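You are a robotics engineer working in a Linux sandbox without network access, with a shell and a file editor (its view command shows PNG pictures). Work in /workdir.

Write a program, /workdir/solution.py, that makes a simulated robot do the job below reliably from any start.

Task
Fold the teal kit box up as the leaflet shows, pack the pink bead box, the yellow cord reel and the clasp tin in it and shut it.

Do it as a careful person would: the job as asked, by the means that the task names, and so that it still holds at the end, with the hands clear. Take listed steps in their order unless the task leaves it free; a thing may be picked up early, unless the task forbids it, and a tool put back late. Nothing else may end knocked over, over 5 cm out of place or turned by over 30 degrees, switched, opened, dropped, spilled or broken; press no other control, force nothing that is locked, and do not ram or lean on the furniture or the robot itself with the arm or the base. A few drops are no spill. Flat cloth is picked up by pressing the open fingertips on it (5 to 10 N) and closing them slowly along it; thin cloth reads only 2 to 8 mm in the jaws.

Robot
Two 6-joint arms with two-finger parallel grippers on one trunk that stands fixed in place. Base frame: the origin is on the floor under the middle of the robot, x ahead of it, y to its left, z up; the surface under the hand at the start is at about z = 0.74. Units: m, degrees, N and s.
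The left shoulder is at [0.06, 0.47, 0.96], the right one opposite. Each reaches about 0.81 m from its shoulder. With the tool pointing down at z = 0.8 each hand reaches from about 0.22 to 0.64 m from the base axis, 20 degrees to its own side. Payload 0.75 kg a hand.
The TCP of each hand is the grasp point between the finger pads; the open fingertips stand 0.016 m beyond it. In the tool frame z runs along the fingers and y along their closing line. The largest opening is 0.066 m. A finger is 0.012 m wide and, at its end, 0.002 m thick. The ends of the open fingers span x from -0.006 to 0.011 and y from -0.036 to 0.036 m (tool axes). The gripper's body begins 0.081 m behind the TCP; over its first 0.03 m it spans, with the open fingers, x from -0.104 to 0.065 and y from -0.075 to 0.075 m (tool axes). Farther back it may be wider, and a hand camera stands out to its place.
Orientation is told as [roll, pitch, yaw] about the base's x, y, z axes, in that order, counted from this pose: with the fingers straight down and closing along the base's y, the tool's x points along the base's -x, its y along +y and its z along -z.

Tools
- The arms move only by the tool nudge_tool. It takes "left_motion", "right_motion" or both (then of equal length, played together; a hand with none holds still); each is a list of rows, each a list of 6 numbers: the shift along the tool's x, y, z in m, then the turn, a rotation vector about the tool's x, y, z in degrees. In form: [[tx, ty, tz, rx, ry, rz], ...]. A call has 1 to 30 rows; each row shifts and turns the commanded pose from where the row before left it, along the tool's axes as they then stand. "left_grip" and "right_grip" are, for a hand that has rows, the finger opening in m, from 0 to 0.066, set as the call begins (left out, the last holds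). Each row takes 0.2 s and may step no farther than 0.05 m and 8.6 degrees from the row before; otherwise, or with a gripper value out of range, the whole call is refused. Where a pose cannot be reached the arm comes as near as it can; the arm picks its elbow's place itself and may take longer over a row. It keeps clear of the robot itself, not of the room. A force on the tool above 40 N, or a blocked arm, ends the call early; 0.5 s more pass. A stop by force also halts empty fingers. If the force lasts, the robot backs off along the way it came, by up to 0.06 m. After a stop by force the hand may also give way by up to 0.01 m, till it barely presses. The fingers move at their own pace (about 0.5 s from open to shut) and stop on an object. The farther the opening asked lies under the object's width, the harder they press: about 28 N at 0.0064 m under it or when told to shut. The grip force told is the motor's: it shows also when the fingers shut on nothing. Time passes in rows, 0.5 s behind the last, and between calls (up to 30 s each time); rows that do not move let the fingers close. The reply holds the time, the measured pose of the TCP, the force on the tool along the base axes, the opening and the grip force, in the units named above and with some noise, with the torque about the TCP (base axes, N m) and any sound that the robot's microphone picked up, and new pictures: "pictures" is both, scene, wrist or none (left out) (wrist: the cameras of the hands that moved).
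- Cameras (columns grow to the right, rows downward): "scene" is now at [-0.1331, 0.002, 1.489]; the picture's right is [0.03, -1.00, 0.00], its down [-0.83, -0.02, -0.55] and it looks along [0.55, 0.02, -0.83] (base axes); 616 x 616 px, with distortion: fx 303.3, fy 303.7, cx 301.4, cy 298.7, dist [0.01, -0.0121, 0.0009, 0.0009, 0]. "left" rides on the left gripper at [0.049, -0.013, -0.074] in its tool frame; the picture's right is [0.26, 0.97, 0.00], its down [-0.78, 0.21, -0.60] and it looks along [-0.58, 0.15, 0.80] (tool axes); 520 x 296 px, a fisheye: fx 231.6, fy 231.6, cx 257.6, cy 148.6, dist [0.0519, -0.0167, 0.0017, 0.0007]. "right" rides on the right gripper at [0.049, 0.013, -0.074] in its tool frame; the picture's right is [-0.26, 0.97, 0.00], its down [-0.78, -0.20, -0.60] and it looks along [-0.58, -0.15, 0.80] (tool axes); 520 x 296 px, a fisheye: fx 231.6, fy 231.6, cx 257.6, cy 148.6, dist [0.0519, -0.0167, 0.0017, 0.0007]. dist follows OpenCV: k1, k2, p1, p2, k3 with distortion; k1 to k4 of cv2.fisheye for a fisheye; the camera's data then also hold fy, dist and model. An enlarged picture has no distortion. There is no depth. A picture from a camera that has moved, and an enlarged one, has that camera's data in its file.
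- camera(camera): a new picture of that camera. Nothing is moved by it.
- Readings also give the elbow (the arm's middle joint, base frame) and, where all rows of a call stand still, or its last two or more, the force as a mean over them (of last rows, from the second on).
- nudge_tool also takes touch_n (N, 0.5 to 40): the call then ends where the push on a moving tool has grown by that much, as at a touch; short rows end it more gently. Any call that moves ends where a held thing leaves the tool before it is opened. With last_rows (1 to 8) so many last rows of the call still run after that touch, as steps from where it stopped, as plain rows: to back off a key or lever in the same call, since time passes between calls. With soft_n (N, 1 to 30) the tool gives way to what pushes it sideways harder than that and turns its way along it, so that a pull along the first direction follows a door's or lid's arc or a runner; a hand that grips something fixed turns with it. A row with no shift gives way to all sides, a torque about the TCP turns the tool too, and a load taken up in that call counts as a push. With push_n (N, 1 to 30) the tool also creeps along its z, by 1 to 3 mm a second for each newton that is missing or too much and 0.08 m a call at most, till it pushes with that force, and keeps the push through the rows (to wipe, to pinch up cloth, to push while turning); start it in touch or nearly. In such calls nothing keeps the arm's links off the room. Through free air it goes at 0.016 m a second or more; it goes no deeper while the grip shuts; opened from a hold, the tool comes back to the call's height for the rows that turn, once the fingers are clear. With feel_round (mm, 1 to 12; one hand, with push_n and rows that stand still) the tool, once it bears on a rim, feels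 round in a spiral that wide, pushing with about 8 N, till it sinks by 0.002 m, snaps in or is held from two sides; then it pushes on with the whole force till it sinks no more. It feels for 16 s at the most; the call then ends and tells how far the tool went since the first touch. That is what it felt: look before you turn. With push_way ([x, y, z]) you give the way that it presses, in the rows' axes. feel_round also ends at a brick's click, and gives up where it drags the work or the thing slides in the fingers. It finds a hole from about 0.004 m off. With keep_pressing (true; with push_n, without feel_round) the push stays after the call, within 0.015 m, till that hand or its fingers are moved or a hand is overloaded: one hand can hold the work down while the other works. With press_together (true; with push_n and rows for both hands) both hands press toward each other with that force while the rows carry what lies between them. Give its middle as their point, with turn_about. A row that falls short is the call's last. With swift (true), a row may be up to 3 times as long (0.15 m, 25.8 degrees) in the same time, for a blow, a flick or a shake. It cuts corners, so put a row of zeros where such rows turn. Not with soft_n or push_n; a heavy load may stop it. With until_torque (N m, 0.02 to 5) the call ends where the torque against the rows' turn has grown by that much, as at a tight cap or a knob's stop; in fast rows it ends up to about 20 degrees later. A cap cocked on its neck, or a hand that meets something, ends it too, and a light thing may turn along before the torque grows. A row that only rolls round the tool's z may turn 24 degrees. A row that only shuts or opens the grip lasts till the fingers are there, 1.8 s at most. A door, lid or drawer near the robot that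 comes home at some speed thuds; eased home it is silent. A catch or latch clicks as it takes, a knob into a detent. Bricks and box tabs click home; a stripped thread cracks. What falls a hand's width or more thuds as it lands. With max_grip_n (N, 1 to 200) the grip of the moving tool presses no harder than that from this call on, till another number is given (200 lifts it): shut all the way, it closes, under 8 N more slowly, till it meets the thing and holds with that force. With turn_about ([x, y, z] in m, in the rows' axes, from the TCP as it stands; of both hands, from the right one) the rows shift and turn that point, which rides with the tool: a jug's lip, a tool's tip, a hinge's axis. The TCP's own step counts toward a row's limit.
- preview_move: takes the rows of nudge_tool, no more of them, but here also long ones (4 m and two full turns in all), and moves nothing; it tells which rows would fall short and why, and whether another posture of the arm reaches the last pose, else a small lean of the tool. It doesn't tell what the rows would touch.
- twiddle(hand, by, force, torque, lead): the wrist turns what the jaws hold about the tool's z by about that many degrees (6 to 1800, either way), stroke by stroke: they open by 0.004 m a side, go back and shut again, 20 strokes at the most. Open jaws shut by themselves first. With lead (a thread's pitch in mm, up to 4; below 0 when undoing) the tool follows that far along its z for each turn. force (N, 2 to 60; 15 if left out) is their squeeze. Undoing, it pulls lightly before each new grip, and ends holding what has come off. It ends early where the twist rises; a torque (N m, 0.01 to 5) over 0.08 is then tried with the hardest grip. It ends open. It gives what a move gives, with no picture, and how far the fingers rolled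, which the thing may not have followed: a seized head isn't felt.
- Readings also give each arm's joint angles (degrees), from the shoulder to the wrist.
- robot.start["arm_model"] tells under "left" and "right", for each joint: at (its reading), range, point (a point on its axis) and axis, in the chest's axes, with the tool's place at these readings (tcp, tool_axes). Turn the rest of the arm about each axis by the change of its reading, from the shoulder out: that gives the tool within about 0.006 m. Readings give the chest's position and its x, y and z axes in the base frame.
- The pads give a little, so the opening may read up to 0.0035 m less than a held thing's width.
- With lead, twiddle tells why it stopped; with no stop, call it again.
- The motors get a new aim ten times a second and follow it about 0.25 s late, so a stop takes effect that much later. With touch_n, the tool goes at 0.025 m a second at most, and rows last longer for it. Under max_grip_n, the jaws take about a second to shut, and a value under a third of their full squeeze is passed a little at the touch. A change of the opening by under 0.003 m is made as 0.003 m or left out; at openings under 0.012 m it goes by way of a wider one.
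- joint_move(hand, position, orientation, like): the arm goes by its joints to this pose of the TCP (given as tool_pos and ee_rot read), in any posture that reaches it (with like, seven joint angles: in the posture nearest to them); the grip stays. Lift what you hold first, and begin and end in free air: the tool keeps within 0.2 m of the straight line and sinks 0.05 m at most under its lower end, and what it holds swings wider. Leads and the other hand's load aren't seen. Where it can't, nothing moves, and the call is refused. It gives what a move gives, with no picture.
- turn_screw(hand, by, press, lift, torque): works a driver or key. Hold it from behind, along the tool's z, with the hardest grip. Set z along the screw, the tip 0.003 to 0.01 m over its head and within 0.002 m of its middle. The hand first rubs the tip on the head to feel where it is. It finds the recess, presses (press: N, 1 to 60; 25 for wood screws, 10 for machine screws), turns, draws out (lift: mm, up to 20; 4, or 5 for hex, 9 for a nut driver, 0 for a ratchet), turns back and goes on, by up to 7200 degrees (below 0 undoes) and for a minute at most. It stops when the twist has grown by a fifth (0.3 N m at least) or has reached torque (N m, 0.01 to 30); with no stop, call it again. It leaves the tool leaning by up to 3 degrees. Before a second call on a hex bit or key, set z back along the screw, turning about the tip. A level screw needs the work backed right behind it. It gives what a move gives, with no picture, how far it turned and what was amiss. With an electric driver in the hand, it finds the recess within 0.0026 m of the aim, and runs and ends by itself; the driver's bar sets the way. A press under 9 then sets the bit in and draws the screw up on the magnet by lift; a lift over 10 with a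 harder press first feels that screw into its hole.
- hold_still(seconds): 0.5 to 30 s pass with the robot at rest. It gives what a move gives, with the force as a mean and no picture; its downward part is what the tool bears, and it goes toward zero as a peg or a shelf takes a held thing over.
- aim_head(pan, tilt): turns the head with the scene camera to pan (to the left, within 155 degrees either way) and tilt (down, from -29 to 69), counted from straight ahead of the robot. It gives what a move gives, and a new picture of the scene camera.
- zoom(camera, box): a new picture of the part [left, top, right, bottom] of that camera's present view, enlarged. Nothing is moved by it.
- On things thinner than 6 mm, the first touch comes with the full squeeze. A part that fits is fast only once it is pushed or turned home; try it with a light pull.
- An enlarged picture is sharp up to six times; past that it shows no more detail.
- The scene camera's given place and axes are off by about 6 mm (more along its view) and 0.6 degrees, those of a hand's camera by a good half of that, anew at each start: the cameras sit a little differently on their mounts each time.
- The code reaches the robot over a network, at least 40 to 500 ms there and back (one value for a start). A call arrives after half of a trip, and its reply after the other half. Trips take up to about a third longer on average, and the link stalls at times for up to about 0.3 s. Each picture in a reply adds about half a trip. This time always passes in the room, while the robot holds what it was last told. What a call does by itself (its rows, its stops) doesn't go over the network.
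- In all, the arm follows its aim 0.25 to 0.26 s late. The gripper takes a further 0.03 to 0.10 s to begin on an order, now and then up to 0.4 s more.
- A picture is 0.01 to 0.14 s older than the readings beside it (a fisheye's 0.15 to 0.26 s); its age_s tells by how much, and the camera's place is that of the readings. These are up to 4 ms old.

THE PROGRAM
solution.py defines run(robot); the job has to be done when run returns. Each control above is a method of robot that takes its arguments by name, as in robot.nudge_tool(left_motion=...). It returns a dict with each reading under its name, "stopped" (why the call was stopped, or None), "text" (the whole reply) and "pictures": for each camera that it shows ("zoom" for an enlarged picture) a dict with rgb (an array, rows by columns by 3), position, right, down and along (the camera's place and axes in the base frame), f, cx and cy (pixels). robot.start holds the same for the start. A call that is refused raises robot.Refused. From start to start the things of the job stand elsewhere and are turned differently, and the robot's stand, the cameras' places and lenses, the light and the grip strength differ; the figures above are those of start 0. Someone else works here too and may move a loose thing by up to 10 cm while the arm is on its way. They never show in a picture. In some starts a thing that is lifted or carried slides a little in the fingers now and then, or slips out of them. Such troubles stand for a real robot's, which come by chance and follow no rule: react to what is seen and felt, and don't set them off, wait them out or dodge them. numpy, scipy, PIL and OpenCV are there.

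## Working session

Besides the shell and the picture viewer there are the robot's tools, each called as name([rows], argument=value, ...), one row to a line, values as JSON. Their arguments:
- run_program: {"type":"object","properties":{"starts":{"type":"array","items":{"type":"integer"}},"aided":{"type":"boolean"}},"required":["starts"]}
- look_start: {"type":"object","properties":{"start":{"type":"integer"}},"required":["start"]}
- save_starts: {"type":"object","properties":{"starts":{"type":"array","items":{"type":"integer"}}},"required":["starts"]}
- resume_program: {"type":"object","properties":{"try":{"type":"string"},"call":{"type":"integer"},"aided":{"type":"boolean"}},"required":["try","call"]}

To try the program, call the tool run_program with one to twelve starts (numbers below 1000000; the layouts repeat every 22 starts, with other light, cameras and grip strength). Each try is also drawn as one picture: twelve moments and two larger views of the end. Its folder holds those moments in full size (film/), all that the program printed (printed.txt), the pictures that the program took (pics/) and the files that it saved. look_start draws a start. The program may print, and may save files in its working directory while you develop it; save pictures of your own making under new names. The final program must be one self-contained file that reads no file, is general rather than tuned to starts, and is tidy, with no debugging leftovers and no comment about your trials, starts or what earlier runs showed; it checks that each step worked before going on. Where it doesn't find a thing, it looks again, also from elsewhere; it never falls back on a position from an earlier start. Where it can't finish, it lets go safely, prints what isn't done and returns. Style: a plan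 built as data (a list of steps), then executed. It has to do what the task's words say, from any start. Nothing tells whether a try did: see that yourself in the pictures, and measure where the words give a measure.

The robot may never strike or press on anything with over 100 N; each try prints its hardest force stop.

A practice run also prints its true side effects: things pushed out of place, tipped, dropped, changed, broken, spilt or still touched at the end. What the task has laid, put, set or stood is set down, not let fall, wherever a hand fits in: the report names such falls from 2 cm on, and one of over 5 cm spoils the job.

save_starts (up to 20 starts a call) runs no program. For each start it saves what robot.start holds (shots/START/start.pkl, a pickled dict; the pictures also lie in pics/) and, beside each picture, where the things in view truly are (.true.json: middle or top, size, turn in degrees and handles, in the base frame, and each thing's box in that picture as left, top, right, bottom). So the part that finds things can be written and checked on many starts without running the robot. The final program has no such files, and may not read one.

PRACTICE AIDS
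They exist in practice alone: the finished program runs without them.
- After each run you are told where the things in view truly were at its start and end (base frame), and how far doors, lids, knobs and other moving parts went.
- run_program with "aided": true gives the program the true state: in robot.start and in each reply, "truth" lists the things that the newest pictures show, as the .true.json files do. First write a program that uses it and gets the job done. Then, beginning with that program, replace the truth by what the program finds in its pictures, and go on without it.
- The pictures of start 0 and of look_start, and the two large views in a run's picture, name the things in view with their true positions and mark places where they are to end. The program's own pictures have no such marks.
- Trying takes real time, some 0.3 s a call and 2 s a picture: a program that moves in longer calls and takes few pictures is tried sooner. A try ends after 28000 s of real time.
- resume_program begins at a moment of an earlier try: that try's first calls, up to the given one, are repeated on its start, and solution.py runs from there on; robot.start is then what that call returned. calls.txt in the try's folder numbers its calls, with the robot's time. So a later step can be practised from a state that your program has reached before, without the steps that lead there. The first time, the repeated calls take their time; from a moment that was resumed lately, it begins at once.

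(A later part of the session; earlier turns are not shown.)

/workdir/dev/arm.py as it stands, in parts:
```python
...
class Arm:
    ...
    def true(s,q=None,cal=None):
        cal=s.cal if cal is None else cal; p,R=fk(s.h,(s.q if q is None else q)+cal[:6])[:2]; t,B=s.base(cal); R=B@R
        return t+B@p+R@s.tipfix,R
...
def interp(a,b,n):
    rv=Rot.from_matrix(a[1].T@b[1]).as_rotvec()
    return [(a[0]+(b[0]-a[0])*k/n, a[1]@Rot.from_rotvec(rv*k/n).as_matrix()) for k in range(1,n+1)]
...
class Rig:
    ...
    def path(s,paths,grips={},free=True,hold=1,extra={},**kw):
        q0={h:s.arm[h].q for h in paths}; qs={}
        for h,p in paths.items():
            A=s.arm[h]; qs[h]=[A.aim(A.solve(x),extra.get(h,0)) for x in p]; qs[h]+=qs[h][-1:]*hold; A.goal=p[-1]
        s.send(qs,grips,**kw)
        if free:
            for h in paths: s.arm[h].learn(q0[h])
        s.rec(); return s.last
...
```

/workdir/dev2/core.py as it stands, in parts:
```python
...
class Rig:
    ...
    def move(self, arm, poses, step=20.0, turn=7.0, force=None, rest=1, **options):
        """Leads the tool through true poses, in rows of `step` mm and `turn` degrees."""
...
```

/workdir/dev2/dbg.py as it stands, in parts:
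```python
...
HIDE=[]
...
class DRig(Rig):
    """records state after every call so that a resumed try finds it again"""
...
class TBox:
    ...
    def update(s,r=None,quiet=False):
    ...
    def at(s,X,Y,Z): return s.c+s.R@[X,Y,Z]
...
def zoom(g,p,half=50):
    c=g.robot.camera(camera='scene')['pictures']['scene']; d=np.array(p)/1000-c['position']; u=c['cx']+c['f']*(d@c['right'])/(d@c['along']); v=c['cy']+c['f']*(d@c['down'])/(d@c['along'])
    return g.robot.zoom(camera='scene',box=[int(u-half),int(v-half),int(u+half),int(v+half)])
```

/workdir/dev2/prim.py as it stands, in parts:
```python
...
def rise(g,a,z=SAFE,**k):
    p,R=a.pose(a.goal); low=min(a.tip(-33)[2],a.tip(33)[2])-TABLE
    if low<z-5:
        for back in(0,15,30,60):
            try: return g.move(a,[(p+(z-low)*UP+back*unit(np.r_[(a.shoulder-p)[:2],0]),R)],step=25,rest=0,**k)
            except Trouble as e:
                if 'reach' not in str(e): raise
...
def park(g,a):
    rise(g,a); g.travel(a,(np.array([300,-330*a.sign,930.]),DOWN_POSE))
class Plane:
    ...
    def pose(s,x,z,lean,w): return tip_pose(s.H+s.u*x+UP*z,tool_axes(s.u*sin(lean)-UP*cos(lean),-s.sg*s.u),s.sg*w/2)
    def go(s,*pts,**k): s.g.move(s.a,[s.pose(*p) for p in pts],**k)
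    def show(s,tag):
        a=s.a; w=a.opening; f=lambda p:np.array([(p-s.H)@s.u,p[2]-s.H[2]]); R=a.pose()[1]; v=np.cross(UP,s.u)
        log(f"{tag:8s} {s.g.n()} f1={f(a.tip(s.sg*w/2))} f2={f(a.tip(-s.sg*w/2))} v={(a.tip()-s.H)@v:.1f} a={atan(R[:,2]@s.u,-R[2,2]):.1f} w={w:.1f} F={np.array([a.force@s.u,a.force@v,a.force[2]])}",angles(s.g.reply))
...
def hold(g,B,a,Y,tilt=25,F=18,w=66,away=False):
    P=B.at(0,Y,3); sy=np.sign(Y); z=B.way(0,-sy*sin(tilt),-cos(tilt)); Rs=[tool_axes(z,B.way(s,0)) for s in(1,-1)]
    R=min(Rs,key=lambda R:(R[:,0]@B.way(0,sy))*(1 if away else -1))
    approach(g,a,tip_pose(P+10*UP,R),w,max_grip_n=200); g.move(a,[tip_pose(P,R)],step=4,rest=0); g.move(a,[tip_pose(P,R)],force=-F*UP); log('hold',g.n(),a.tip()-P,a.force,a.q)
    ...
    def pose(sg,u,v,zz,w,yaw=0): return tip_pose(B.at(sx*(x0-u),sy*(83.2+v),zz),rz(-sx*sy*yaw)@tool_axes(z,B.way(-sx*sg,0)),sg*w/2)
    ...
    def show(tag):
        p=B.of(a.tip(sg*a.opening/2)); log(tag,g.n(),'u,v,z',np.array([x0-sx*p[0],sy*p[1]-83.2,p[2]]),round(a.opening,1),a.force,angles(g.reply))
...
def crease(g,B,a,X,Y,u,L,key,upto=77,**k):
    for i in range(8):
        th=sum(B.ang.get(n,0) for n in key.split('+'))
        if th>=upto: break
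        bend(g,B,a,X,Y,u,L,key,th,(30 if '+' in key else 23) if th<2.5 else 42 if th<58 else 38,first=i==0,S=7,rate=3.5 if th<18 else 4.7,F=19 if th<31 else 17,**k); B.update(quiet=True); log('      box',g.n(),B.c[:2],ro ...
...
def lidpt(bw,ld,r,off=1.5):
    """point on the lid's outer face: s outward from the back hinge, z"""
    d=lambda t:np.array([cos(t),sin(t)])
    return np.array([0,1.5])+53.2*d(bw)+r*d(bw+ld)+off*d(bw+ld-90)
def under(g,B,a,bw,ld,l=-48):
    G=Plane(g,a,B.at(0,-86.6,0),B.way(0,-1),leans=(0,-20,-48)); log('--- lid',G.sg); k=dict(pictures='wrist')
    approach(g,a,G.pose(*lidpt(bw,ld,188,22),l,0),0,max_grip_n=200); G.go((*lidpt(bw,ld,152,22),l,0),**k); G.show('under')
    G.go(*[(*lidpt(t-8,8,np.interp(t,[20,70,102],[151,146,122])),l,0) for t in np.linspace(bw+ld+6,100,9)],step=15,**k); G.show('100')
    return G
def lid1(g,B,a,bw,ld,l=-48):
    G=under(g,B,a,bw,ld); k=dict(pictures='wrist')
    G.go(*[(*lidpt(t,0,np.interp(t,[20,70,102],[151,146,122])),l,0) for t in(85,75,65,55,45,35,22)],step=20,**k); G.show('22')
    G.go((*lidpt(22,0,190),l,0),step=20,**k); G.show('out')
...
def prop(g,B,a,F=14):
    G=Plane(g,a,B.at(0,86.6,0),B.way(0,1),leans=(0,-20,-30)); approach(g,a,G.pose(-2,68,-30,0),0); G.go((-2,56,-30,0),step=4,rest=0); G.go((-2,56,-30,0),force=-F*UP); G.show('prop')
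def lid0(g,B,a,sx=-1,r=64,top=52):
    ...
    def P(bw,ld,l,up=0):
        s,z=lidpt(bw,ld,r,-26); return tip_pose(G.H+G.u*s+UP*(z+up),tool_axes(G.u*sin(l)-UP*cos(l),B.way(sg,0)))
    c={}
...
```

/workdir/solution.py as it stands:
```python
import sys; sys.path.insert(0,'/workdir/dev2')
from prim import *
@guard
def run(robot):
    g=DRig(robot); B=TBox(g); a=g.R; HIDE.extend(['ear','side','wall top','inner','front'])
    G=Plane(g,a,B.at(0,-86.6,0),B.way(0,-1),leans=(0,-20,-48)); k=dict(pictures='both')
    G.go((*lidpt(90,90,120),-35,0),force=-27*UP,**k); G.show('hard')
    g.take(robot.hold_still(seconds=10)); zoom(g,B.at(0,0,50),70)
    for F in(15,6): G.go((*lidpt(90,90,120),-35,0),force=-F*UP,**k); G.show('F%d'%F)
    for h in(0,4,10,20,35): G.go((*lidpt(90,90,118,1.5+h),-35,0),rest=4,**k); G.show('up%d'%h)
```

View /workdir/tmp/a.png

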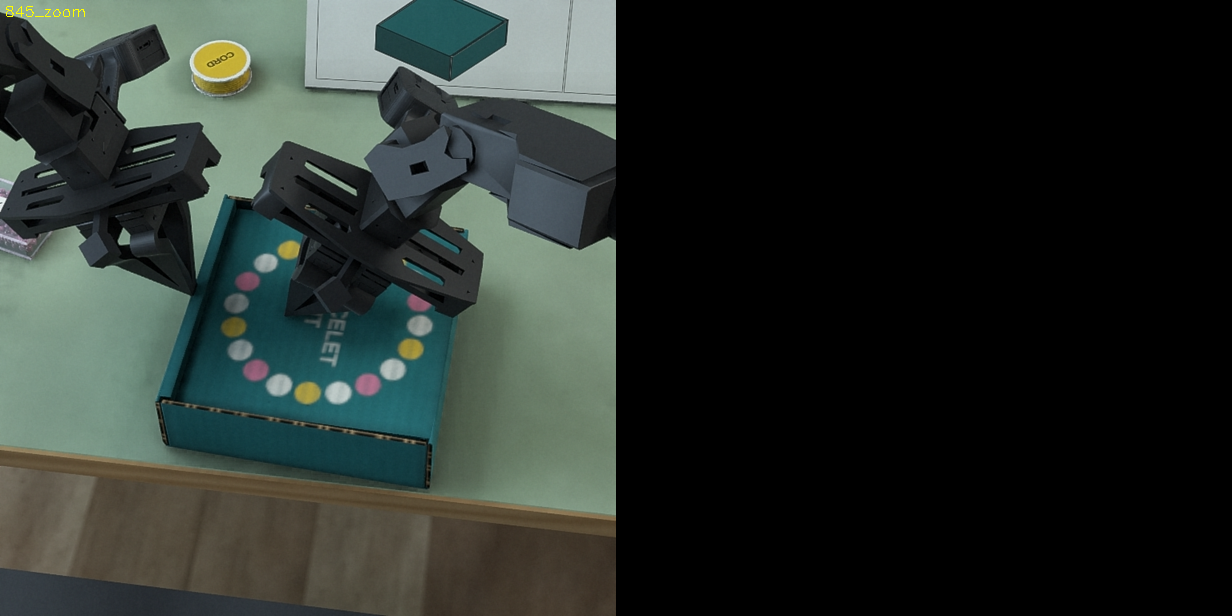

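```bash
cd /workdir && cat dev/vis.py dev/m.py dev/l && ls runs/056_start8 runs/056_start8/pics shots/8 shots/8/* && cat runs/056_start8/log.txt && python3 - <<'E'
import json,glob
f=sorted(glob.glob('shots/8/pics/*scene*.true.json'))[0]
d=json.load(open(f))
print(json.dumps(d)[:6000])
E
```

```text
from lib import *
from scipy.optimize import least_squares
from scipy import ndimage
TABLE=0.74; TH=0.003
HALF=[(0,197.2),(31,197.2),(32.5,200.4),(61.5,200.4),(63,197.2),(81,197.2),(84,146.3),(84,139.5),(87.3,139.5),(89.5,139.5),(89.5,142.7),(126.5,142.7),(137.6,123.5),(137.6,83.2),(139.8,83.2),
(139.8,-83.2),(137.6,-83.2),(137.6,-123.5),(126.5,-142.7),(89.5,-142.7),(87.3,-139.8),(82,-139.8),(82,-145.6),(89.5,-147.2),(96.5,-151.3),(108,-163.5),(116.5,-176.5),(126.4,-194),(126.4,-278),(82,-296.4),(82,-303),(77.5,-303),(65,-348),(0,-348)]
OUTLINE=np.array(HALF[1:-1]+[(-x,y) for x,y in HALF[-2:0:-1]])/1000
SLOTS=[np.array([(s*29.5,78),(s*66,78),(s*66,82.6),(s*29.5,82.6)])/1000 for s in(1,-1)]
RES=0.0005; ORG=np.array([-0.25,-0.45])
def _sdf():
    m=np.zeros((1500*2,1000*2),'u1')
    cv2.fillPoly(m,[np.round(((OUTLINE-ORG)/RES*2)*16).astype('i4')],1,shift=4)
    for s in SLOTS: cv2.fillPoly(m,[np.round(((s-ORG)/RES*2)*16).astype('i4')],0,shift=4)
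    d=cv2.distanceTransform(1-m,cv2.DIST_L2,0)-cv2.distanceTransform(m,cv2.DIST_L2,0)
    return cv2.GaussianBlur(d,(0,0),1.5)[::2,::2]*RES/2+RES/4
SDF=_sdf()
def sdf(xy): return ndimage.map_coordinates(SDF,[(xy[:,1]-ORG[1])/RES,(xy[:,0]-ORG[0])/RES],order=1,mode='nearest')
def camR(c): return np.column_stack([c['right'],c['down'],c['along']])
def rays(c,uv):
    uv=np.asarray(uv,float).reshape(-1,2); K=np.array([[c['f'],0,c['cx']],[0,c.get('fy',c['f']),c['cy']],[0,0,1]])
    n=(uv-K[:2,2])/[K[0,0],K[1,1]]
    if c.get('model')=='fisheye':
        td=np.maximum(np.linalg.norm(n,axis=1),1e-9); t=td.copy(); k=c['dist']
        for _ in range(8): t=td/(1+k[0]*t**2+k[1]*t**4+k[2]*t**6+k[3]*t**8)
        return np.column_stack([n*(np.sin(t)/td)[:,None],np.cos(t)])
    if c.get('model')=='radial': n=cv2.undistortPoints(uv[:,None],K,np.array(c['dist']))[:,0]
    d=np.column_stack([n,np.ones(len(n))]); return d/np.linalg.norm(d,axis=1)[:,None]
def proj(c,P,pose=None):
    p,R=pose or (c['position'],camR(c)); Q=(np.asarray(P,float).reshape(-1,3)-p)@R
    if c.get('model')=='fisheye':
        r=np.maximum(np.hypot(Q[:,0],Q[:,1]),1e-9); t=np.arctan2(r,Q[:,2]); k=c['dist']
        n=Q[:,:2]*(t*(1+k[0]*t**2+k[1]*t**4+k[2]*t**6+k[3]*t**8)/r)[:,None]
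    else:
        n=Q[:,:2]/Q[:,2:]
        if c.get('model')=='radial':
            k=c['dist']; r2=(n**2).sum(1); x,y=n.T; g=1+k[0]*r2+k[1]*r2**2+k[4]*r2**3
            n=np.column_stack([x*g+2*k[2]*x*y+k[3]*(r2+2*x*x),y*g+k[2]*(r2+2*y*y)+2*k[3]*x*y])
    return n*[c['f'],c.get('fy',c['f'])]+[c['cx'],c['cy']]
def tealness(rgb):
    f=cv2.GaussianBlur(rgb.astype('f4'),(0,0),0.8); r,g,b=f[...,0],f[...,1],f[...,2]
    return (np.minimum(g,b)-r)/(np.maximum(g,b)+25)
def contour(rgb,gap=3):
    """sub-pixel points where teal card meets a brighter ground, with outward normals"""
    t=tealness(rgb); red=cv2.GaussianBlur(rgb[...,0].astype('f4'),(0,0),0.8)
    gx=cv2.Sobel(red,cv2.CV_32F,1,0)/8; gy=cv2.Sobel(red,cv2.CV_32F,0,1)/8; g=np.hypot(gx,gy)
    v,u=np.nonzero(g>5); n=np.column_stack([gx[v,u],gy[v,u]])/g[v,u][:,None]; p=np.column_stack([u,v]).astype(float)
    at=lambda im,d: ndimage.map_coordinates(im,(p+d*n).T[::-1],order=1,mode='nearest')
    a,b,c=at(g,-1),g[v,u],at(g,1)
    ok=(b>=a)&(b>c)&(np.maximum(at(t,-gap),at(t,-2*gap))>0.22)&(at(t,gap)<0.12)&(at(red,gap)>at(red,-gap)+35)&(at(red,gap)>70)
    p=p+n*(0.5*(a-c)/np.minimum(a-2*b+c,-1e-6))[:,None]
    return p[ok],n[ok]
def on_plane(p,d,z):
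    s=(z-p[2])/np.minimum(d[:,2],-0.05); return p+d*s[:,None],s
def blank_res(pose,D,Dn,box):
    """distance of contour rays from the outline as an angle; box=(x,y,heading of front)"""
    p,R=pose; d=D@R.T; a=box[2]; M=np.array([[np.sin(a),np.cos(a)],[-np.cos(a),np.sin(a)]])
    P,s=on_plane(p,d,TABLE+TH); Q,_=on_plane(p,d,TABLE)
    e=np.minimum(sdf((P[:,:2]-box[:2])@M),sdf((Q[:,:2]-box[:2])@M))
    return e/s
def perturb(pose,x): return pose[0]+x[:3],Rot.from_rotvec(x[3:6]).as_matrix()@pose[1]
#!/usr/bin/env python3
# montage of the newest run: m.py [pattern] [cols] [scale] [first] [count]
import sys,glob,cv2,numpy as np,os
d=os.environ.get('RUN') or sorted(glob.glob('/workdir/runs/*'))[-1]
if not os.path.isdir(d): d=glob.glob('/workdir/runs/%s*'%d)[0]
pat=sys.argv[1] if len(sys.argv)>1 else 'zoom'
cols=int(sys.argv[2]) if len(sys.argv)>2 else 3
sc=float(sys.argv[3]) if len(sys.argv)>3 else 0.7
f=sorted(sum([glob.glob(d+'/pics/*%s*.png'%p) for p in pat.split(',')],[]))
if len(sys.argv)>4: f=f[int(sys.argv[4]):]
if len(sys.argv)>5: f=f[:int(sys.argv[5])]
ims=[]
for p in f:
    im=cv2.imread(p); im=cv2.resize(im,None,fx=sc,fy=sc,interpolation=cv2.INTER_AREA); cv2.putText(im,os.path.basename(p)[:-4],(4,16),0,.5,(0,255,255),1); ims.append(im)
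H=max(i.shape[0] for i in ims);W=max(i.shape[1] for i in ims)
ims=[np.pad(i,((0,H-i.shape[0]),(0,W-i.shape[1]),(0,0))) for i in ims]
while len(ims)%cols: ims.append(ims[0]*0)
cv2.imwrite('/workdir/tmp/a.png',np.vstack([np.hstack(ims[i:i+cols]) for i in range(0,len(ims),cols)])); print(d,len(f))
#!/bin/bash
cat $(ls -d /workdir/runs/${1}* | tail -1)/log.txt
shots/8/start.pkl

runs/056_start8:
calls.txt
film
film.png
log.txt
pics
printed.txt
solution.py
st.pkl

runs/056_start8/pics:
840_right.json
840_right.png
841_scene.json
841_scene.png
842_right.json
842_right.png
842_scene.json
842_scene.png
844_scene.json
844_scene.png
845_zoom.json
845_zoom.png
846_right.json
846_right.png
846_scene.json
846_scene.png
847_right.json
847_right.png
847_scene.json
847_scene.png
848_right.json
848_right.png
848_scene.json
848_scene.png
849_right.json
849_right.png
849_scene.json
849_scene.png
850_right.json
850_right.png
850_scene.json
850_scene.png
851_right.json
851_right.png
851_scene.json
851_scene.png
852_right.json
852_right.png
852_scene.json
852_scene.png

shots/8:
pics
start.pkl

shots/8/pics:
000_left.json
000_left.png
000_left.true.json
000_right.json
000_right.png
000_right.true.json
000_scene.json
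000_scene.png
000_scene.true.json
resumed /workdir/runs/055_start8/st.pkl
box #2 [396.4 104.6] -3.6 5 bw=90.5 fw=90.3 iw=96.2 llw=88.7 ls=89.5 l=92 lf=98.5 rfe=89.8 rlw=88.2 rs=89.8 wt=82.9
hard     #3 f1=[-110.7   51.4] f2=[-110.7   51.4] v=-1.6 a=-32.5 w=0.0 F=[17.6 -9.  29.9] bw=90.6 llw=88.7 l=92 lf=98.8 rlw=88.2
F15      #7 f1=[-111.8   51. ] f2=[-111.8   51. ] v=-0.8 a=-32.7 w=0.0 F=[13.2 -6.6 15.6] bw=90.6 llw=88.7 l=92.2 lf=102.8 rlw=88.2
F6       #8 f1=[-115.5   51.6] f2=[-115.5   51.6] v=0.3 a=-33.7 w=0.0 F=[ 2.9 -1.1  3.1] bw=90.5 llw=88.7 l=92.2 lf=101.5 rlw=88.2
up0      #9 f1=[-117.7   57.8] f2=[-117.7   57.8] v=1.5 a=-35.0 w=0.0 F=[-7.6  4.7 -1.5] bw=90.2 llw=88.7 l=89.3 lf=98.1 rlw=88.2
up4      #10 f1=[-117.7   63.6] f2=[-117.7   63.6] v=1.2 a=-35.0 w=0.0 F=[-4.2  2.  -1.2] bw=89.2 llw=88.7 l=87.6 lf=98.1 rlw=88.2
up10     #11 f1=[-117.6   67.2] f2=[-117.6   67.2] v=1.6 a=-34.9 w=0.0 F=[ 1.3 -0.7 -1.7] bw=89 llw=88.7 l=86 lf=98.1 rlw=88.2
up20     #12 f1=[-118.3   79.2] f2=[-118.3   79.2] v=2.0 a=-35.3 w=0.0 F=[-3.1  1.4 -2.2] bw=86.7 llw=88.7 l=82.5 lf=98 rlw=88.2
up35     #13 f1=[-116.4   92.1] f2=[-116.4   92.1] v=2.9 a=-34.8 w=0.0 F=[ 0.8 -0.  -2.4] bw=86.1 llw=88.7 l=77.2 lf=98 rlw=88.2
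{"time_s": 0.0, "things": [{"name": "teal kit box", "centre": [0.446, 0.062, 0.741], "size": [0.173, 0.173, 0.003], "yaw": 180.0, "tilt": 0, "foot_top_z": [0.74, 0.743], "box": [281, 299, 342, 350]}, {"name": "pink bead box", "centre": [0.488, 0.357, 0.75], "size": [0.07, 0.048, 0.02], "yaw": -105.0, "tilt": 0, "foot_top_z": [0.74, 0.76], "box": [212, 292, 239, 312]}, {"name": "teal kit box inside", "top": [0.446, 0.06, 0.743], "size": [0.146, 0.136], "yaw": 180.0}, {"name": "yellow cord reel", "centre": [0.666, 0.228, 0.75], "size": [0.05, 0.05, 0.019], "yaw": 134.0, "tilt": 0, "foot_top_z": [0.74, 0.759], "box": [267, 262, 281, 275]}, {"name": "clasp tin", "centre": [0.611, -0.292, 0.749], "size": [0.046, 0.046, 0.018], "yaw": 34.0, "tilt": 0, "foot_top_z": [0.74, 0.758]}, {"name": "teal kit box right lid wing", "centre": [0.344, -0.163, 0.741], "handles": [[0.327, -0.175, 0.741]], "moves": "turns", "axis": [0.0, 1.0, 0.0], "pivot": [0.364, -0.16, 0.741], "now": 0.0, "shut_open": [90.0, 0.0], "box": [361, 350, 414, 370]}, {"name": "teal kit box right back ear", "centre": [0.333, -0.051, 0.741], "handles": [[0.338, -0.073, 0.741]], "moves": "turns", "axis": [-1.0, 0.0, 0.0], "pivot": [0.333, -0.021, 0.741], "now": 0.0, "shut_open": [90.0, 0.0], "box": [338, 350, 360, 367]}, {"name": "teal kit box lid", "centre": [0.446, -0.16, 0.741], "moves": "turns", "axis": [-1.0, 0.0, 0.0], "pivot": [0.446, -0.078, 0.741], "now": 0.0, "shut_open": [90.0, 0.0], "box": [358, 307, 417, 357]}, {"name": "teal kit box back wall", "centre": [0.446, -0.052, 0.741], "moves": "turns", "axis": [-1.0, 0.0, 0.0], "pivot": [0.446, -0.025, 0.741], "now": -0.0, "shut_open": [90.0, 0.0], "box": [340, 304, 359, 352]}, {"name": "teal kit box right front ear", "centre": [0.333, 0.174, 0.741], "handles":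 [[0.338, 0.197, 0.741]], "moves": "turns", "axis": [1.0, 0.0, 0.0], "pivot": [0.333, 0.145, 0.741], "now": -0.0, "shut_open": [90.0, 0.0], "box": [260, 341, 282, 358]}, {"name": "teal kit box wall top", "centre": [0.446, 0.205, 0.741], "moves": "turns", "axis": [1.0, 0.0, 0.0], "pivot": [0.446, 0.201, 0.741], "now": -0.0, "shut_open": [90.0, 0.0], "box": [261, 298, 274, 341]}, {"name": "teal kit box inner wall", "centre": [0.446, 0.234, 0.741], "handles": [[0.446, 0.252, 0.741]], "moves": "turns", "axis": [1.0, 0.0, 0.0], "pivot": [0.446, 0.208, 0.741], "now": -0.0, "shut_open": [90.0, 0.0], "box": [245, 297, 273, 341]}, {"name": "teal kit box front wall", "centre": [0.446, 0.175, 0.741], "moves": "turns", "axis": [1.0, 0.0, 0.0], "pivot": [0.446, 0.148, 0.741], "now": -0.0, "shut_open": [90.0, 0.0], "box": [263, 297, 290, 343]}, {"name": "teal kit box lid flap", "centre": [0.446, -0.263, 0.741], "handles": [[0.446, -0.278, 0.741]], "moves": "turns", "axis": [-1.0, 0.0, 0.0], "pivot": [0.446, -0.241, 0.741], "now": 0.0, "shut_open": [90.0, 0.0], "box": [410, 313, 431, 356]}, {"name": "teal kit box right side", "centre": [0.333, 0.062, 0.741], "moves": "turns", "axis": [0.0, 1.0, 0.0], "pivot": [0.36, 0.062, 0.741], "now": -0.0, "shut_open": [90.0, 0.0], "box": [279, 343, 339, 366]}, {"name": "teal kit box left lid wing", "centre": [0.549, -0.163, 0.741], "handles": [[0.565, -0.175, 0.741]], "moves": "turns", "axis": [0.0, -1.0, 0.0], "pivot": [0.528, -0.16, 0.741], "now": 0.0, "shut_open": [90.0, 0.0], "box": [361, 299, 408, 311]}]}
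```

```bash
cd /workdir && for r in 051 053 054 055; do echo "== $r"; tail -n +3 runs/${r}_start8/solution.py; done; dev/l 051 | cut -c1-200; dev/l 055 | cut -c1-170
```

```text
== 051
@guard
def run(robot):
    g=DRig(robot); B=TBox(g); a=g.R; HIDE.extend(['ear','side','wall top','inner','front'])
    p,R=a.pose(a.goal); g.move(a,[(p,R)]*3,grip=25,force=-8*UP); rise(g,a); B.update()
    home=np.array([390,85.])
    crease(g,B,a,-82,-236,(-1,0),44.4,'rlw',upto=88,target=160,home=home,tilt=-4)
    crease(g,B,a,82,-236,(1,0),44.4,'llw',upto=88,target=160,home=home,tilt=-3)
    crease(g,B,a,0,-303,(0,-1),45,'lf',upto=98,target=172,home=home,tilt=-3)
    park(g,a); B.update(); zoom(g,B.at(0,-200,30),80)
== 053
@guard
def run(robot):
    g=DRig(robot); B=TBox(g); a=g.R; HIDE.extend(['ear','side','wall top','inner','front'])
    hold(g,B,g.L,10); B.update(); lid0(g,B,a); park(g,a); B.update(); zoom(g,B.at(0,-100,60),90)
== 054
@guard
def run(robot):
    g=DRig(robot); B=TBox(g); a=g.R; HIDE.extend(['ear','side','wall top','inner','front'])
    lid1(g,B,a); rise(g,g.L); B.update(); zoom(g,B.at(0,-100,60),90)
    prop(g,B,g.L); lid2(g,B,a); park(g,a); park(g,g.L); B.update(); zoom(g,B.at(0,0,30),70)
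== 055
@guard
def run(robot):
    g=DRig(robot); B=TBox(g); a=g.R; HIDE.extend(['ear','side','wall top','inner','front','wing'])
    bend(g,B,a,0,-303,(0,-1),45,'lf',98,38,first=True,rate=4.7,F=17,target=172,home=np.array([392,85.])); rise(g,a); B.update()
    hold(g,B,g.L,10); B.update(); lid0(g,B,a); lid1(g,B,a,11,-1.5); rise(g,g.L); B.update(); zoom(g,B.at(0,-100,60),90)
    prop(g,B,g.L); lid2(g,B,a,39,-1); park(g,a); park(g,g.L); B.update(); zoom(g,B.at(0,0,30),70)
resumed /workdir/runs/050_start8/st.pkl
box #2 [381.4  85.5] 0.3 6 fw=89.5 iw=96.4 lbe=87.2 ls=89.7 rbe=87.2 rfe=89.6 rs=90.5 wt=82.8
box #5 [381.4  85.5] 0.3 6 
rlw   #10 th0=0 x1=-17 lean 23: th=36 w=58.9 (plan 56.4) f1=-16.9 N=18 S=6 18/0 13/0 13/0 -2/1 rest=13
      box #14 [380.6  84.7] 0.3
rlw   #20 th0=13 x1=-17 lean 42: th=70 w=51.0 (plan 48.8) f1=-13.7 N=19 S=7 19/7 13/7 11/5 10/4 -2/4 rest=34
      box #25 [386.1  87.5] 0.9
rlw   #34 th0=34 x1=-23 lean 42: th=129 w=16.1 (plan 18.2) f1=-19.6 N=20 S=0 20/1 14/1 11/-3 10/-4 9/-5 9/-6 10/-6 -1/-5 rest=70
      box #42 [390.6  88.7] 1.0
rlw   #52 th0=70 x1=-44 lean 38: th=158 w=15.0 (plan 18.0) f1=-39.9 N=20 S=0 20/-1 12/-2 13/-4 10/-6 8/-8 10/-8 11/-9 9/-9 -1/-8 rest=88
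      box #61 [398.2  91.5] 1.5
llw   #69 th0=1 x1=-17 lean 23: th=33 w=55.7 (plan 56.4) f1=-17.3 N=22 S=4 22/-0 17/-0 15/0 -2/0 rest=12
      box #73 [398.6  90.7] 0.9
llw   #81 th0=12 x1=-17 lean 42: th=69 w=50.3 (plan 49.3) f1=-19.3 N=19 S=6 19/2 13/2 11/2 11/2 -2/2 rest=33
      box #86 [392.4  84.7] -0.3
llw   #95 th0=33 x1=-23 lean 42: th=127 w=15.4 (plan 18.0) f1=-21.0 N=21 S=0 21/-0 12/-0 11/-0 15/-1 11/-1 9/-1 10/-1 -2/-2 rest=68
      box #103 [390.9  83.6] -0.7
llw   #113 th0=68 x1=-43 lean 38: th=157 w=15.0 (plan 17.6) f1=-40.4 N=19 S=0 19/-2 15/-2 11/-2 10/-3 9/-3 9/-3 12/-4 10/-4 -1/-4 rest=86
      box #122 [387.1  83.1] -1.3
llw   #132 th0=86 x1=-44 lean 38: th=158 w=16.2 (plan 18.0) f1=-42.2 N=16 S=0 16/-1 16/-1 11/-1 12/-2 10/-3 12/-3 10/-3 -2/-2 rest=89
      box #140 [384.6  81.7] -1.7
lf    #147 th0=0 x1=-16 lean 23: th=32 w=52.1 (plan 56.5) f1=-7.6 N=25 S=2 25/4 17/4 11/-1 -3/-1 rest=10
      box #151 [386.4  82.8] -1.8
lf    #156 th0=10 x1=-16 lean 42: th=65 w=49.7 (plan 50.2) f1=-14.4 N=20 S=5 20/2 14/2 11/0 9/-1 -2/-1 rest=31
      box #161 [386.6  83.5] -1.7
lf    #168 th0=31 x1=-22 lean 42: th=106 w=30.4 (plan 38.2) f1=-20.6 N=15 S=0 15/1 17/1 15/1 12/-1 10/-2 11/-2 -2/-2 rest=56
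      box #175 [388.2  85.4] -1.9
lf    #183 th0=56 x1=-35 lean 42: th=132 w=23.4 (plan 26.7) f1=-33.1 N=18 S=0 18/2 15/2 13/0 11/-2 11/-3 9/-3 10/-4 -2/-3 rest=73
      box #191 [389.1  88.4] -1.9
lf    #202 th0=73 x1=-45 lean 38: th=164 w=10.1 (plan 8.7) f1=-40.7 N=20 S=13 20/-2 11/-4 12/-6 10/-9 10/-10 10/-10 10/-11 12/-11 -1/-9 rest=93
      box #211 [392.6  97.9] -2.2
lf    #223 th0=93 x1=-45 lean 38: th=164 w=10.3 (plan 8.7) f1=-41.8 N=22 S=12 22/-4 12/-6 8/-9 9/-10 11/-11 10/-12 10/-12 12/-12 -2/-11 rest=96
      box #232 [394.1  95.7] -2.7
lf    #244 th0=96 x1=-45 lean 38: th=165 w=9.8 (plan 8.7) f1=-42.2 N=21 S=12 21/-3 13/-3 10/-7 9/-8 10/-9 10/-11 10/-11 11/-11 -1/-10 rest=98
      box #253 [394.1  94.4] -3.2
lf    #265 th0=98 x1=-45 lean 38: th=165 w=10.1 (plan 8.7) f1=-41.8 N=22 S=12 22/-3 12/-4 9/-7 8/-9 10/-10 11/-11 11/-11 11/-11 -2/-9 rest=98
      box #274 [394.2  94. ] -3.8
box #277 [394.1  94. ] -3.8 7 llw=88.8 lf=98.3 rlw=87.9
resumed /workdir/runs/054_start8/st.pkl
box #2 [394.1  94. ] -3.8 7 fw=89.5 iw=96.3 llw=88.8 ls=89.1 lf=98.3 rbe=86.4 rlw=87.9 rs=89.9 wt=82.9
lf    #14 th0=98 x1=-45 lean 38: th=163 w=10.4 (plan 5.7) f1=-42.5 N=20 S=24 20/-5 11/-7 10/-10 10/-12 10/-13 9/-13 10/-14 12/-14 -2/-13 rest=98
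box #24 [395.6  97.1] -4.4 6 lf=98.3
hold #29 [ 2.3  0.3 -0.4] [ 2.4 -4.6 12.9] [ 38.3  38.3  97.5  37.6  36.2 -84.9]
box #30 [395.6  97.6] -4.4 7 lf=98.3
--- lid0
{1: np.float64(156.66935833191124), -1: np.float64(28.7874224111738)}
grip #33 [ -83.1 -204.    26. ] 2.3 [0.3 1.4 2.6] lf=98.2
t10 #34 [ -82.8 -199.5   43.2] 2.3 [-0.9 -1.7 -2.2] bw=10.2 l=-3.2 lf=98.2
t30 #35 [ -82.6 -179.2   76.9] 2.4 [-2.4 -4.2 -3.8] bw=26.5 lf=98.2
t52 #36 [ -82.2 -145.5  104. ] 2.3 [-2.8 -7.2 -2.5] bw=45.2 l=3 lf=98.2
back #37 [ -82.6 -183.8   68.7] 2.3 [ 2.   5.6 -0.8] bw=19.1 l=5.1 lf=98.2
open #38 [ -81.5 -187.9   67.8] 26.3 [-2.  -3.6  0.1] bw=11.1 lf=98.2
up #39 [ -81.7 -187.5  117.5] 26.3 [ 0.2  0.2 -1.8] bw=11.1 lf=98.2
--- lid 1
under    #44 f1=[205.4  15.2] f2=[205.4  15.2] v=-0.0 a=-48.1 w=0.0 F=[ 1.5 -1.7  2.9] lf=98.2
100      #45 f1=[-21.4 178.1] f2=[-21.4 178.1] v=1.5 a=-47.9 w=0.0 F=[ 4.5 -2.2  0.1] bw=89.9 l=10.2 lf=98.2
22       #46 f1=[188.1  78.2] f2=[188.1  78.2] v=1.2 a=-48.4 w=0.0 F=[-0.8  1.1  1.9] bw=33 lf=98.2
out      #47 f1=[225.5  91.7] f2=[225.5  91.7] v=1.4 a=-48.1 w=0.0 F=[-1.5  3.6 -1.9] bw=33 lf=98.2
box #49 [394.1 100.4] -4.4 4 lf=98.2
prop     #57 f1=[ 1.1 52.7] f2=[ 1.1 52.7] v=2.1 a=-29.5 w=0.0 F=[-1.  -3.4 14.5] lf=98.2
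--- lid 1
under    #61 f1=[180.7 112.5] f2=[180.7 112.5] v=2.6 a=-47.7 w=0.0 F=[14.7 -4.4  8.5] lf=98.2
100      #62 f1=[-21.1 176.3] f2=[-21.1 176.3] v=-0.4 a=-47.9 w=0.0 F=[ 3.5 -2.6  0.4] bw=70.3 l=35.8 lf=98.2
ld30     #63 f1=[-55.3 160.8] f2=[-55.3 160.8] v=0.2 a=-45.3 w=0.0 F=[ 5.  -2.4  0.8] bw=78.9 l=41.3 lf=98.2
ld50     #64 f1=[-86.2 137.7] f2=[-86.2 137.7] v=0.4 a=-40.5 w=0.0 F=[ 5.3 -3.5  1.2] bw=88.4 l=47.1 lf=98.2
ld66     #65 f1=[-99.7 111.4] f2=[-99.7 111.4] v=0.1 a=-35.7 w=0.0 F=[ 7.3 -2.9  0.5] bw=90.5 l=59.2 lf=98.2
ld76     #66 f1=[-106.3   94.1] f2=[-106.3   94.1] v=-0.2 a=-34.8 w=0.0 F=[ 6.3 -3.8  1.7] bw=90.5 l=69.2 lf=98.2
ld82     #67 f1=[-111.1   80. ] f2=[-111.1   80. ] v=0.2 a=-34.7 w=0.0 F=[ 5.5 -2.2  2.1] bw=90.5 l=77.1 lf=98.2
ld87     #68 f1=[-114.3   64.3] f2=[-114.3   64.3] v=0.4 a=-34.5 w=0.0 F=[ 6.6 -4.3  2.1] bw=90.5 l=85.6 lf=98.1
ld91     #69 f1=[-114.1   51.8] f2=[-114.1   51.8] v=-0.4 a=-33.6 w=0.0 F=[13.4 -4.8 10.7] bw=90.5 l=92 lf=98.4
up       #70 f1=[-119.9  113.9] f2=[-119.9  113.9] v=-0.3 a=-34.7 w=0.0 F=[ 0.6  0.  -1.7] bw=84.8 l=69.5 lf=98.1
box #75 [395.6 104.8] -3.1 5 bw=50.4 l=51.1 lf=98
```

```bash
cd /workdir && cat > solution.py <<'E'
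import sys; sys.path.insert(0,'/workdir/dev2')
from prim import *
@guard
def run(robot):
    g=DRig(robot); B=TBox(g); a=g.R; HIDE.extend(['ear','side','wall top','inner','front'])
    p,R=a.pose(a.goal); g.move(a,[(p,R)]*3,grip=25,force=-8*UP); rise(g,a); B.update()
    home=np.array([390,85.])
    crease(g,B,a,-82,-236,(-1,0),44.4,'rlw',upto=60,target=160,home=home,tilt=-4)
    crease(g,B,a,82,-236,(1,0),44.4,'llw',upto=60,target=160,home=home,tilt=-3)
    crease(g,B,a,0,-303,(0,-1),45,'lf',upto=64,target=172,home=home,tilt=-3)
    park(g,a); B.update()
    hold(g,B,g.L,10); B.update(); lid0(g,B,a,sx=-1); lid1(g,B,a,11,-1.5); rise(g,g.L); B.update(); zoom(g,B.at(0,-100,60),90)
    prop(g,B,g.L); G=under(g,B,a,33,-1); k=dict(pictures='both'); l=-48
    for b,t in((89,20),(89,30),(89,40),(88,50),(88,60),(88,66)):
        G.go((*lidpt(b,t,120),np.interp(t,[20,70],[l,-35]),0),step=8,force=-UP*2*(t>30),**k); G.show('ld%d'%t)
    zoom(g,B.at(0,0,60),80)
E
sed -i 's/s,z=lidpt(bw,ld,r,-26); return tip_pose(G.H+G.u\*s+UP\*(z+up)/s,z=lidpt(bw,ld,r,-26); return tip_pose(G.H+B.way(sx,0)*26*cos(B.ang.get("rlw",90))+G.u*s+UP*(z+up)/' dev2/prim.py
```

```text
(no output)
```

resume_program(try="049_start8", call=423, aided=true)

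```text
start 8: the program ran to its end; ended at 1144 s after 179 calls; force stops 0; side effects: kb box roll is still touched; kb box lid is still touched; kb box flap is still touched; kb box does not stay where it was left; picture: runs/057_start8/film.png
truly, at the start (base frame, m): teal kit box middle [0.446, 0.062, 0.741], turned 180.0 degrees; pink bead box middle [0.488, 0.357, 0.75], turned -105.0 degrees; teal kit box inside top [0.446, 0.06, 0.743], turned 180.0 degrees; yellow cord reel middle [0.666, 0.228, 0.75], turned 134.0 degrees; clasp tin middle [0.611, -0.292, 0.749], turned 34.0 degrees; teal kit box right lid wing middle [0.344, -0.163, 0.741], turned to 0.0 degrees (shut 90.0, open 0.0); teal kit box right back ear middle [0.333, -0.051, 0.741], turned to 0.0 degrees (shut 90.0, open 0.0); teal kit box lid middle [0.446, -0.16, 0.741], turned to 0.0 degrees (shut 90.0, open 0.0); teal kit box back wall middle [0.446, -0.052, 0.741], turned to -0.0 degrees (shut 90.0, open 0.0); teal kit box right front ear middle [0.333, 0.174, 0.741], turned to -0.0 degrees (shut 90.0, open 0.0); teal kit box wall top middle [0.446, 0.205, 0.741], turned to -0.0 degrees (shut 90.0, open 0.0); teal kit box inner wall middle [0.446, 0.234, 0.741], turned to -0.0 degrees (shut 90.0, open 0.0); teal kit box front wall middle [0.446, 0.175, 0.741], turned to -0.0 degrees (shut 90.0, open 0.0); teal kit box lid flap middle [0.446, -0.263, 0.741], turned to 0.0 degrees (shut 90.0, open 0.0); teal kit box right side middle [0.333, 0.062, 0.741], turned to -0.0 degrees (shut 90.0, open 0.0); teal kit box left lid wing middle [0.549, -0.163, 0.741], turned to 0.0 degrees (shut 90.0, open 0.0)
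truly, at the end (base frame, m): teal kit box middle [0.392, 0.098, 0.756], turned 179.0 degrees; pink bead box middle [0.488, 0.357, 0.75], turned -105.0 degrees; teal kit box inside top [0.391, 0.097, 0.758], turned 179.0 degrees; yellow cord reel middle [0.666, 0.228, 0.75], turned 134.0 degrees; teal kit box wall top middle [0.393, 0.189, 0.795], turned to 82.9 degrees (shut 90.0, open 0.0); teal kit box lid middle [0.391, 0.092, 0.867], turned to 45.6 degrees (shut 90.0, open 0.0); teal kit box front wall middle [0.393, 0.188, 0.768], turned to 90.5 degrees (shut 90.0, open 0.0); teal kit box inner wall middle [0.393, 0.181, 0.77], turned to 96.2 degrees (shut 90.0, open 0.0); teal kit box lid flap middle [0.393, 0.177, 0.897], turned to 72.4 degrees (shut 90.0, open 0.0); teal kit box left lid wing middle [0.487, 0.102, 0.856], turned to 50.5 degrees (shut 90.0, open 0.0); teal kit box right lid wing middle [0.297, 0.105, 0.856], turned to 50.5 degrees (shut 90.0, open 0.0); teal kit box back wall middle [0.39, 0.018, 0.797], turned to 91.7 degrees (shut 90.0, open 0.0); teal kit box right side middle [0.305, 0.104, 0.782], turned to 88.8 degrees (shut 90.0, open 0.0); teal kit box left back ear middle [0.454, 0.037, 0.794], turned to 126.5 degrees (shut 90.0, open 0.0); teal kit box right back ear middle [0.327, 0.039, 0.794], turned to 126.5 degrees (shut 90.0, open 0.0); leaflet middle [0.763, -0.049, 0.873], turned -88.0 degrees
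truly, parts that move: teal kit box right lid wing turns from 90 (shut) to 0 (open) degrees: 0 at the start, 0 to 132.4 on the way, 50.5 at the end; teal kit box right back ear turns from 90 (shut) to 0 (open) degrees: 0 at the start, 0 to 126.5 on the way, 126.5 at the end; teal kit box lid turns from 90 (shut) to 0 (open) degrees: 0 at the start, -3.3 to 45.6 on the way, 45.6 at the end; teal kit box back wall turns from 90 (shut) to 0 (open) degrees: -0 at the start, -0.4 to 91.7 on the way, 91.7 at the end; teal kit box right front ear turns from 90 (shut) to 0 (open) degrees: -0 at the start, -0 to 89.6 on the way, 89.6 at the end; teal kit box wall top turns from 90 (shut) to 0 (open) degrees: -0 at the start, -0 to 82.9 on the way, 82.9 at the end; teal kit box inner wall turns from 90 (shut) to 0 (open) degrees: -0 at the start, -0 to 96.4 on the way, 96.2 at the end; teal kit box front wall turns from 90 (shut) to 0 (open) degrees: -0 at the start, -0 to 90.5 on the way, 90.5 at the end
```

```bash
cd /workdir && dev/l | cut -c1-190; python3 dev/m.py zoom 2 1
```

```text
resumed /workdir/runs/056_start8/st.pkl
box #2 [381.4  85.5] 0.3 6 fw=89.5 iw=96.4 lbe=87.2 ls=89.7 rbe=87.2 rfe=89.6 rs=90.5 wt=82.8
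box #5 [381.4  85.5] 0.3 6 
rlw   #12 th0=0 x1=-17 lean 23: th=36 w=58.3 (plan 56.4) f1=-16.5 N=19 S=6 19/-0 15/-0 13/-0 -2/-0 rest=13
      box #16 [381.6  86. ] 0.2
rlw   #22 th0=13 x1=-17 lean 42: th=72 w=51.0 (plan 48.8) f1=-14.0 N=22 S=4 22/7 10/6 11/4 9/3 -2/3 rest=35
      box #27 [386.9  87.7] 0.8
rlw   #36 th0=35 x1=-24 lean 42: th=132 w=15.6 (plan 18.6) f1=-20.7 N=20 S=0 20/2 11/1 13/-1 9/-4 10/-5 10/-5 12/-5 -2/-4 rest=71
      box #44 [391.1  89.7] 0.9
llw   #50 th0=1 x1=-17 lean 23: th=35 w=57.2 (plan 56.4) f1=-19.7 N=15 S=7 15/-0 17/-1 12/-1 -3/-1 rest=12
      box #54 [390.4  88.4] 0.1
llw   #59 th0=12 x1=-17 lean 42: th=69 w=50.3 (plan 49.1) f1=-19.7 N=19 S=6 19/0 12/0 12/0 9/0 -2/0 rest=33
      box #64 [390.8  87.6] -0.6
llw   #73 th0=33 x1=-23 lean 42: th=126 w=16.1 (plan 18.2) f1=-21.6 N=20 S=0 20/-0 9/-0 11/-0 13/-1 10/-1 10/-1 11/-1 -2/-2 rest=69
      box #81 [389.1  86.4] -1.2
lf    #89 th0=0 x1=-16 lean 23: th=32 w=53.4 (plan 56.5) f1=-10.3 N=27 S=5 27/3 12/3 13/-1 -2/-1 rest=11
      box #93 [389.4  87.5] -1.0
lf    #98 th0=11 x1=-17 lean 42: th=65 w=49.7 (plan 50.1) f1=-14.6 N=21 S=5 21/2 12/1 10/-0 11/-1 -2/-1 rest=31
      box #103 [389.6  88.6] -0.9
lf    #108 th0=31 x1=-22 lean 42: th=106 w=31.2 (plan 38.4) f1=-20.0 N=14 S=0 14/3 20/3 14/2 10/0 11/-1 11/-1 -2/0 rest=57
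      box #115 [390.4  88.5] -1.1
lf    #124 th0=57 x1=-35 lean 42: th=131 w=23.5 (plan 27.1) f1=-33.0 N=20 S=0 20/1 15/1 12/1 9/-2 11/-3 10/-4 10/-5 -1/-4 rest=72
      box #132 [392.1  92.5] -1.2
box #135 [392.2  92.4] -1.2 7 llw=68.4 lf=71.8 rlw=70.6
hold #139 [-1.3 -0.4 -0.5] [ 4.1 -5.3 18.7] [ 39.9  37.6  99.   37.5  33.8 -81. ]
box #140 [392.2  92.4] -1.2 7 lf=71.8 rlw=70.6
--- lid0
{1: np.float64(153.83247731923572), -1: np.float64(32.55068840341155)}
grip #144 [ -88.9 -203.7   28.2] 3.7 [2.5 2.7 0. ] lf=71.8 rlw=81
t10 #145 [ -89.  -199.1   44.5] 3.5 [ 2.2  2.4 -6.5] bw=10.2 l=-3.3 lf=71.8 rlw=82.1
t30 #146 [ -88.6 -179.5   77.7] 3.4 [-0.4 -3.4 -3.2] bw=25.7 lf=71.8 rlw=83.9
t52 #147 [ -87.3 -146.8  104.7] 2.6 [-0.5 -7.3 -1.9] bw=43.5 l=3.8 lf=71.8 rlw=86.9
back #148 [ -88.6 -185.    69. ] 2.8 [ 3.7  4.3 -1.2] bw=18.3 l=4.5 lf=71.8 rlw=86.2
open #149 [ -91.4 -186.9   68.2] 25.7 [-1.2 -3.3  0.3] bw=11.3 lf=71.7 rlw=70.9
up #150 [ -92.4 -187.4  116.4] 25.7 [-0.2 -1.1 -2.7] bw=11.3 lf=71.7 rlw=70.9
--- lid 1
under    #155 f1=[206.2  14.6] f2=[206.2  14.6] v=-0.4 a=-48.1 w=0.0 F=[ 1.5 -2.8  1.5] bw=11.3 llw=68.4 lf=71.7
100      #156 f1=[-22.1 176.8] f2=[-22.1 176.8] v=0.1 a=-48.2 w=0.0 F=[ 4.  -3.   0.1] bw=90.2 llw=68.4 l=10.3 lf=71.6 rlw=70.8
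22       #157 f1=[188.2  79.4] f2=[188.2  79.4] v=0.9 a=-48.3 w=0.0 F=[-0.9  1.2  1.3] bw=32.8 llw=68.4 lf=71.6
out      #158 f1=[224.8  91.3] f2=[224.8  91.3] v=0.5 a=-48.2 w=0.0 F=[-1.   2.1 -2.4] bw=32.8 llw=68.4 lf=71.6
box #160 [388.3  94.9] -1.9 4 llw=68.4 lf=71.6 rlw=70.8
prop     #167 f1=[-1.3 53.6] f2=[-1.3 53.6] v=1.4 a=-29.6 w=0.0 F=[-2.5 -3.3 15. ] llw=68.4 lf=71.6 rlw=70.8
--- lid 1
under    #171 f1=[185.5  91.4] f2=[185.5  91.4] v=-1.0 a=-47.8 w=0.0 F=[ 1.7 -2.5  1.1] llw=68.4 lf=71.6 rlw=70.8
100      #172 f1=[-20.4 176.4] f2=[-20.4 176.4] v=0.4 a=-48.1 w=0.0 F=[ 4.7 -2.1 -0.4] bw=90.5 llw=68.4 l=7.9 lf=71.6 rlw=70.8
ld20     #173 f1=[-35.8 168.2] f2=[-35.8 168.2] v=0.5 a=-48.0 w=0.0 F=[ 4.5 -2.6  0.5] bw=90.5 llw=68.4 l=14.9 lf=71.6 rlw=70.8
ld30     #174 f1=[-54.  160.9] f2=[-54.  160.9] v=1.4 a=-45.3 w=0.0 F=[ 4.6 -3.4  0.3] bw=90.5 llw=68.4 l=24.9 lf=71.6 rlw=70.8
ld40     #175 f1=[-71.  147.1] f2=[-71.  147.1] v=1.1 a=-42.3 w=0.0 F=[ 4.  -2.8  1.4] bw=90.5 llw=68.4 l=36.4 lf=71.6 rlw=70.8
ld50     #176 f1=[-85.2 145.7] f2=[-85.2 145.7] v=1.6 a=-40.5 w=0.0 F=[ 8.7 -4.2  8.4] bw=90.8 llw=66.7 l=40.6 lf=71.6 rlw=66.6
ld60     #177 f1=[-101.3  151.7] f2=[-101.3  151.7] v=3.2 a=-39.8 w=0.0 F=[18.7 -9.4 18. ] bw=91.2 llw=62.3 l=41.2 lf=82.1 rlw=62.3
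ld66     #178 f1=[-109.1  151. ] f2=[-109.1  151. ] v=4.2 a=-39.0 w=0.0 F=[20.  -9.3 21. ] bw=91.5 llw=57.4 l=42.7 lf=92.9 rlw=57.4
/workdir/runs/057_start8 2
```

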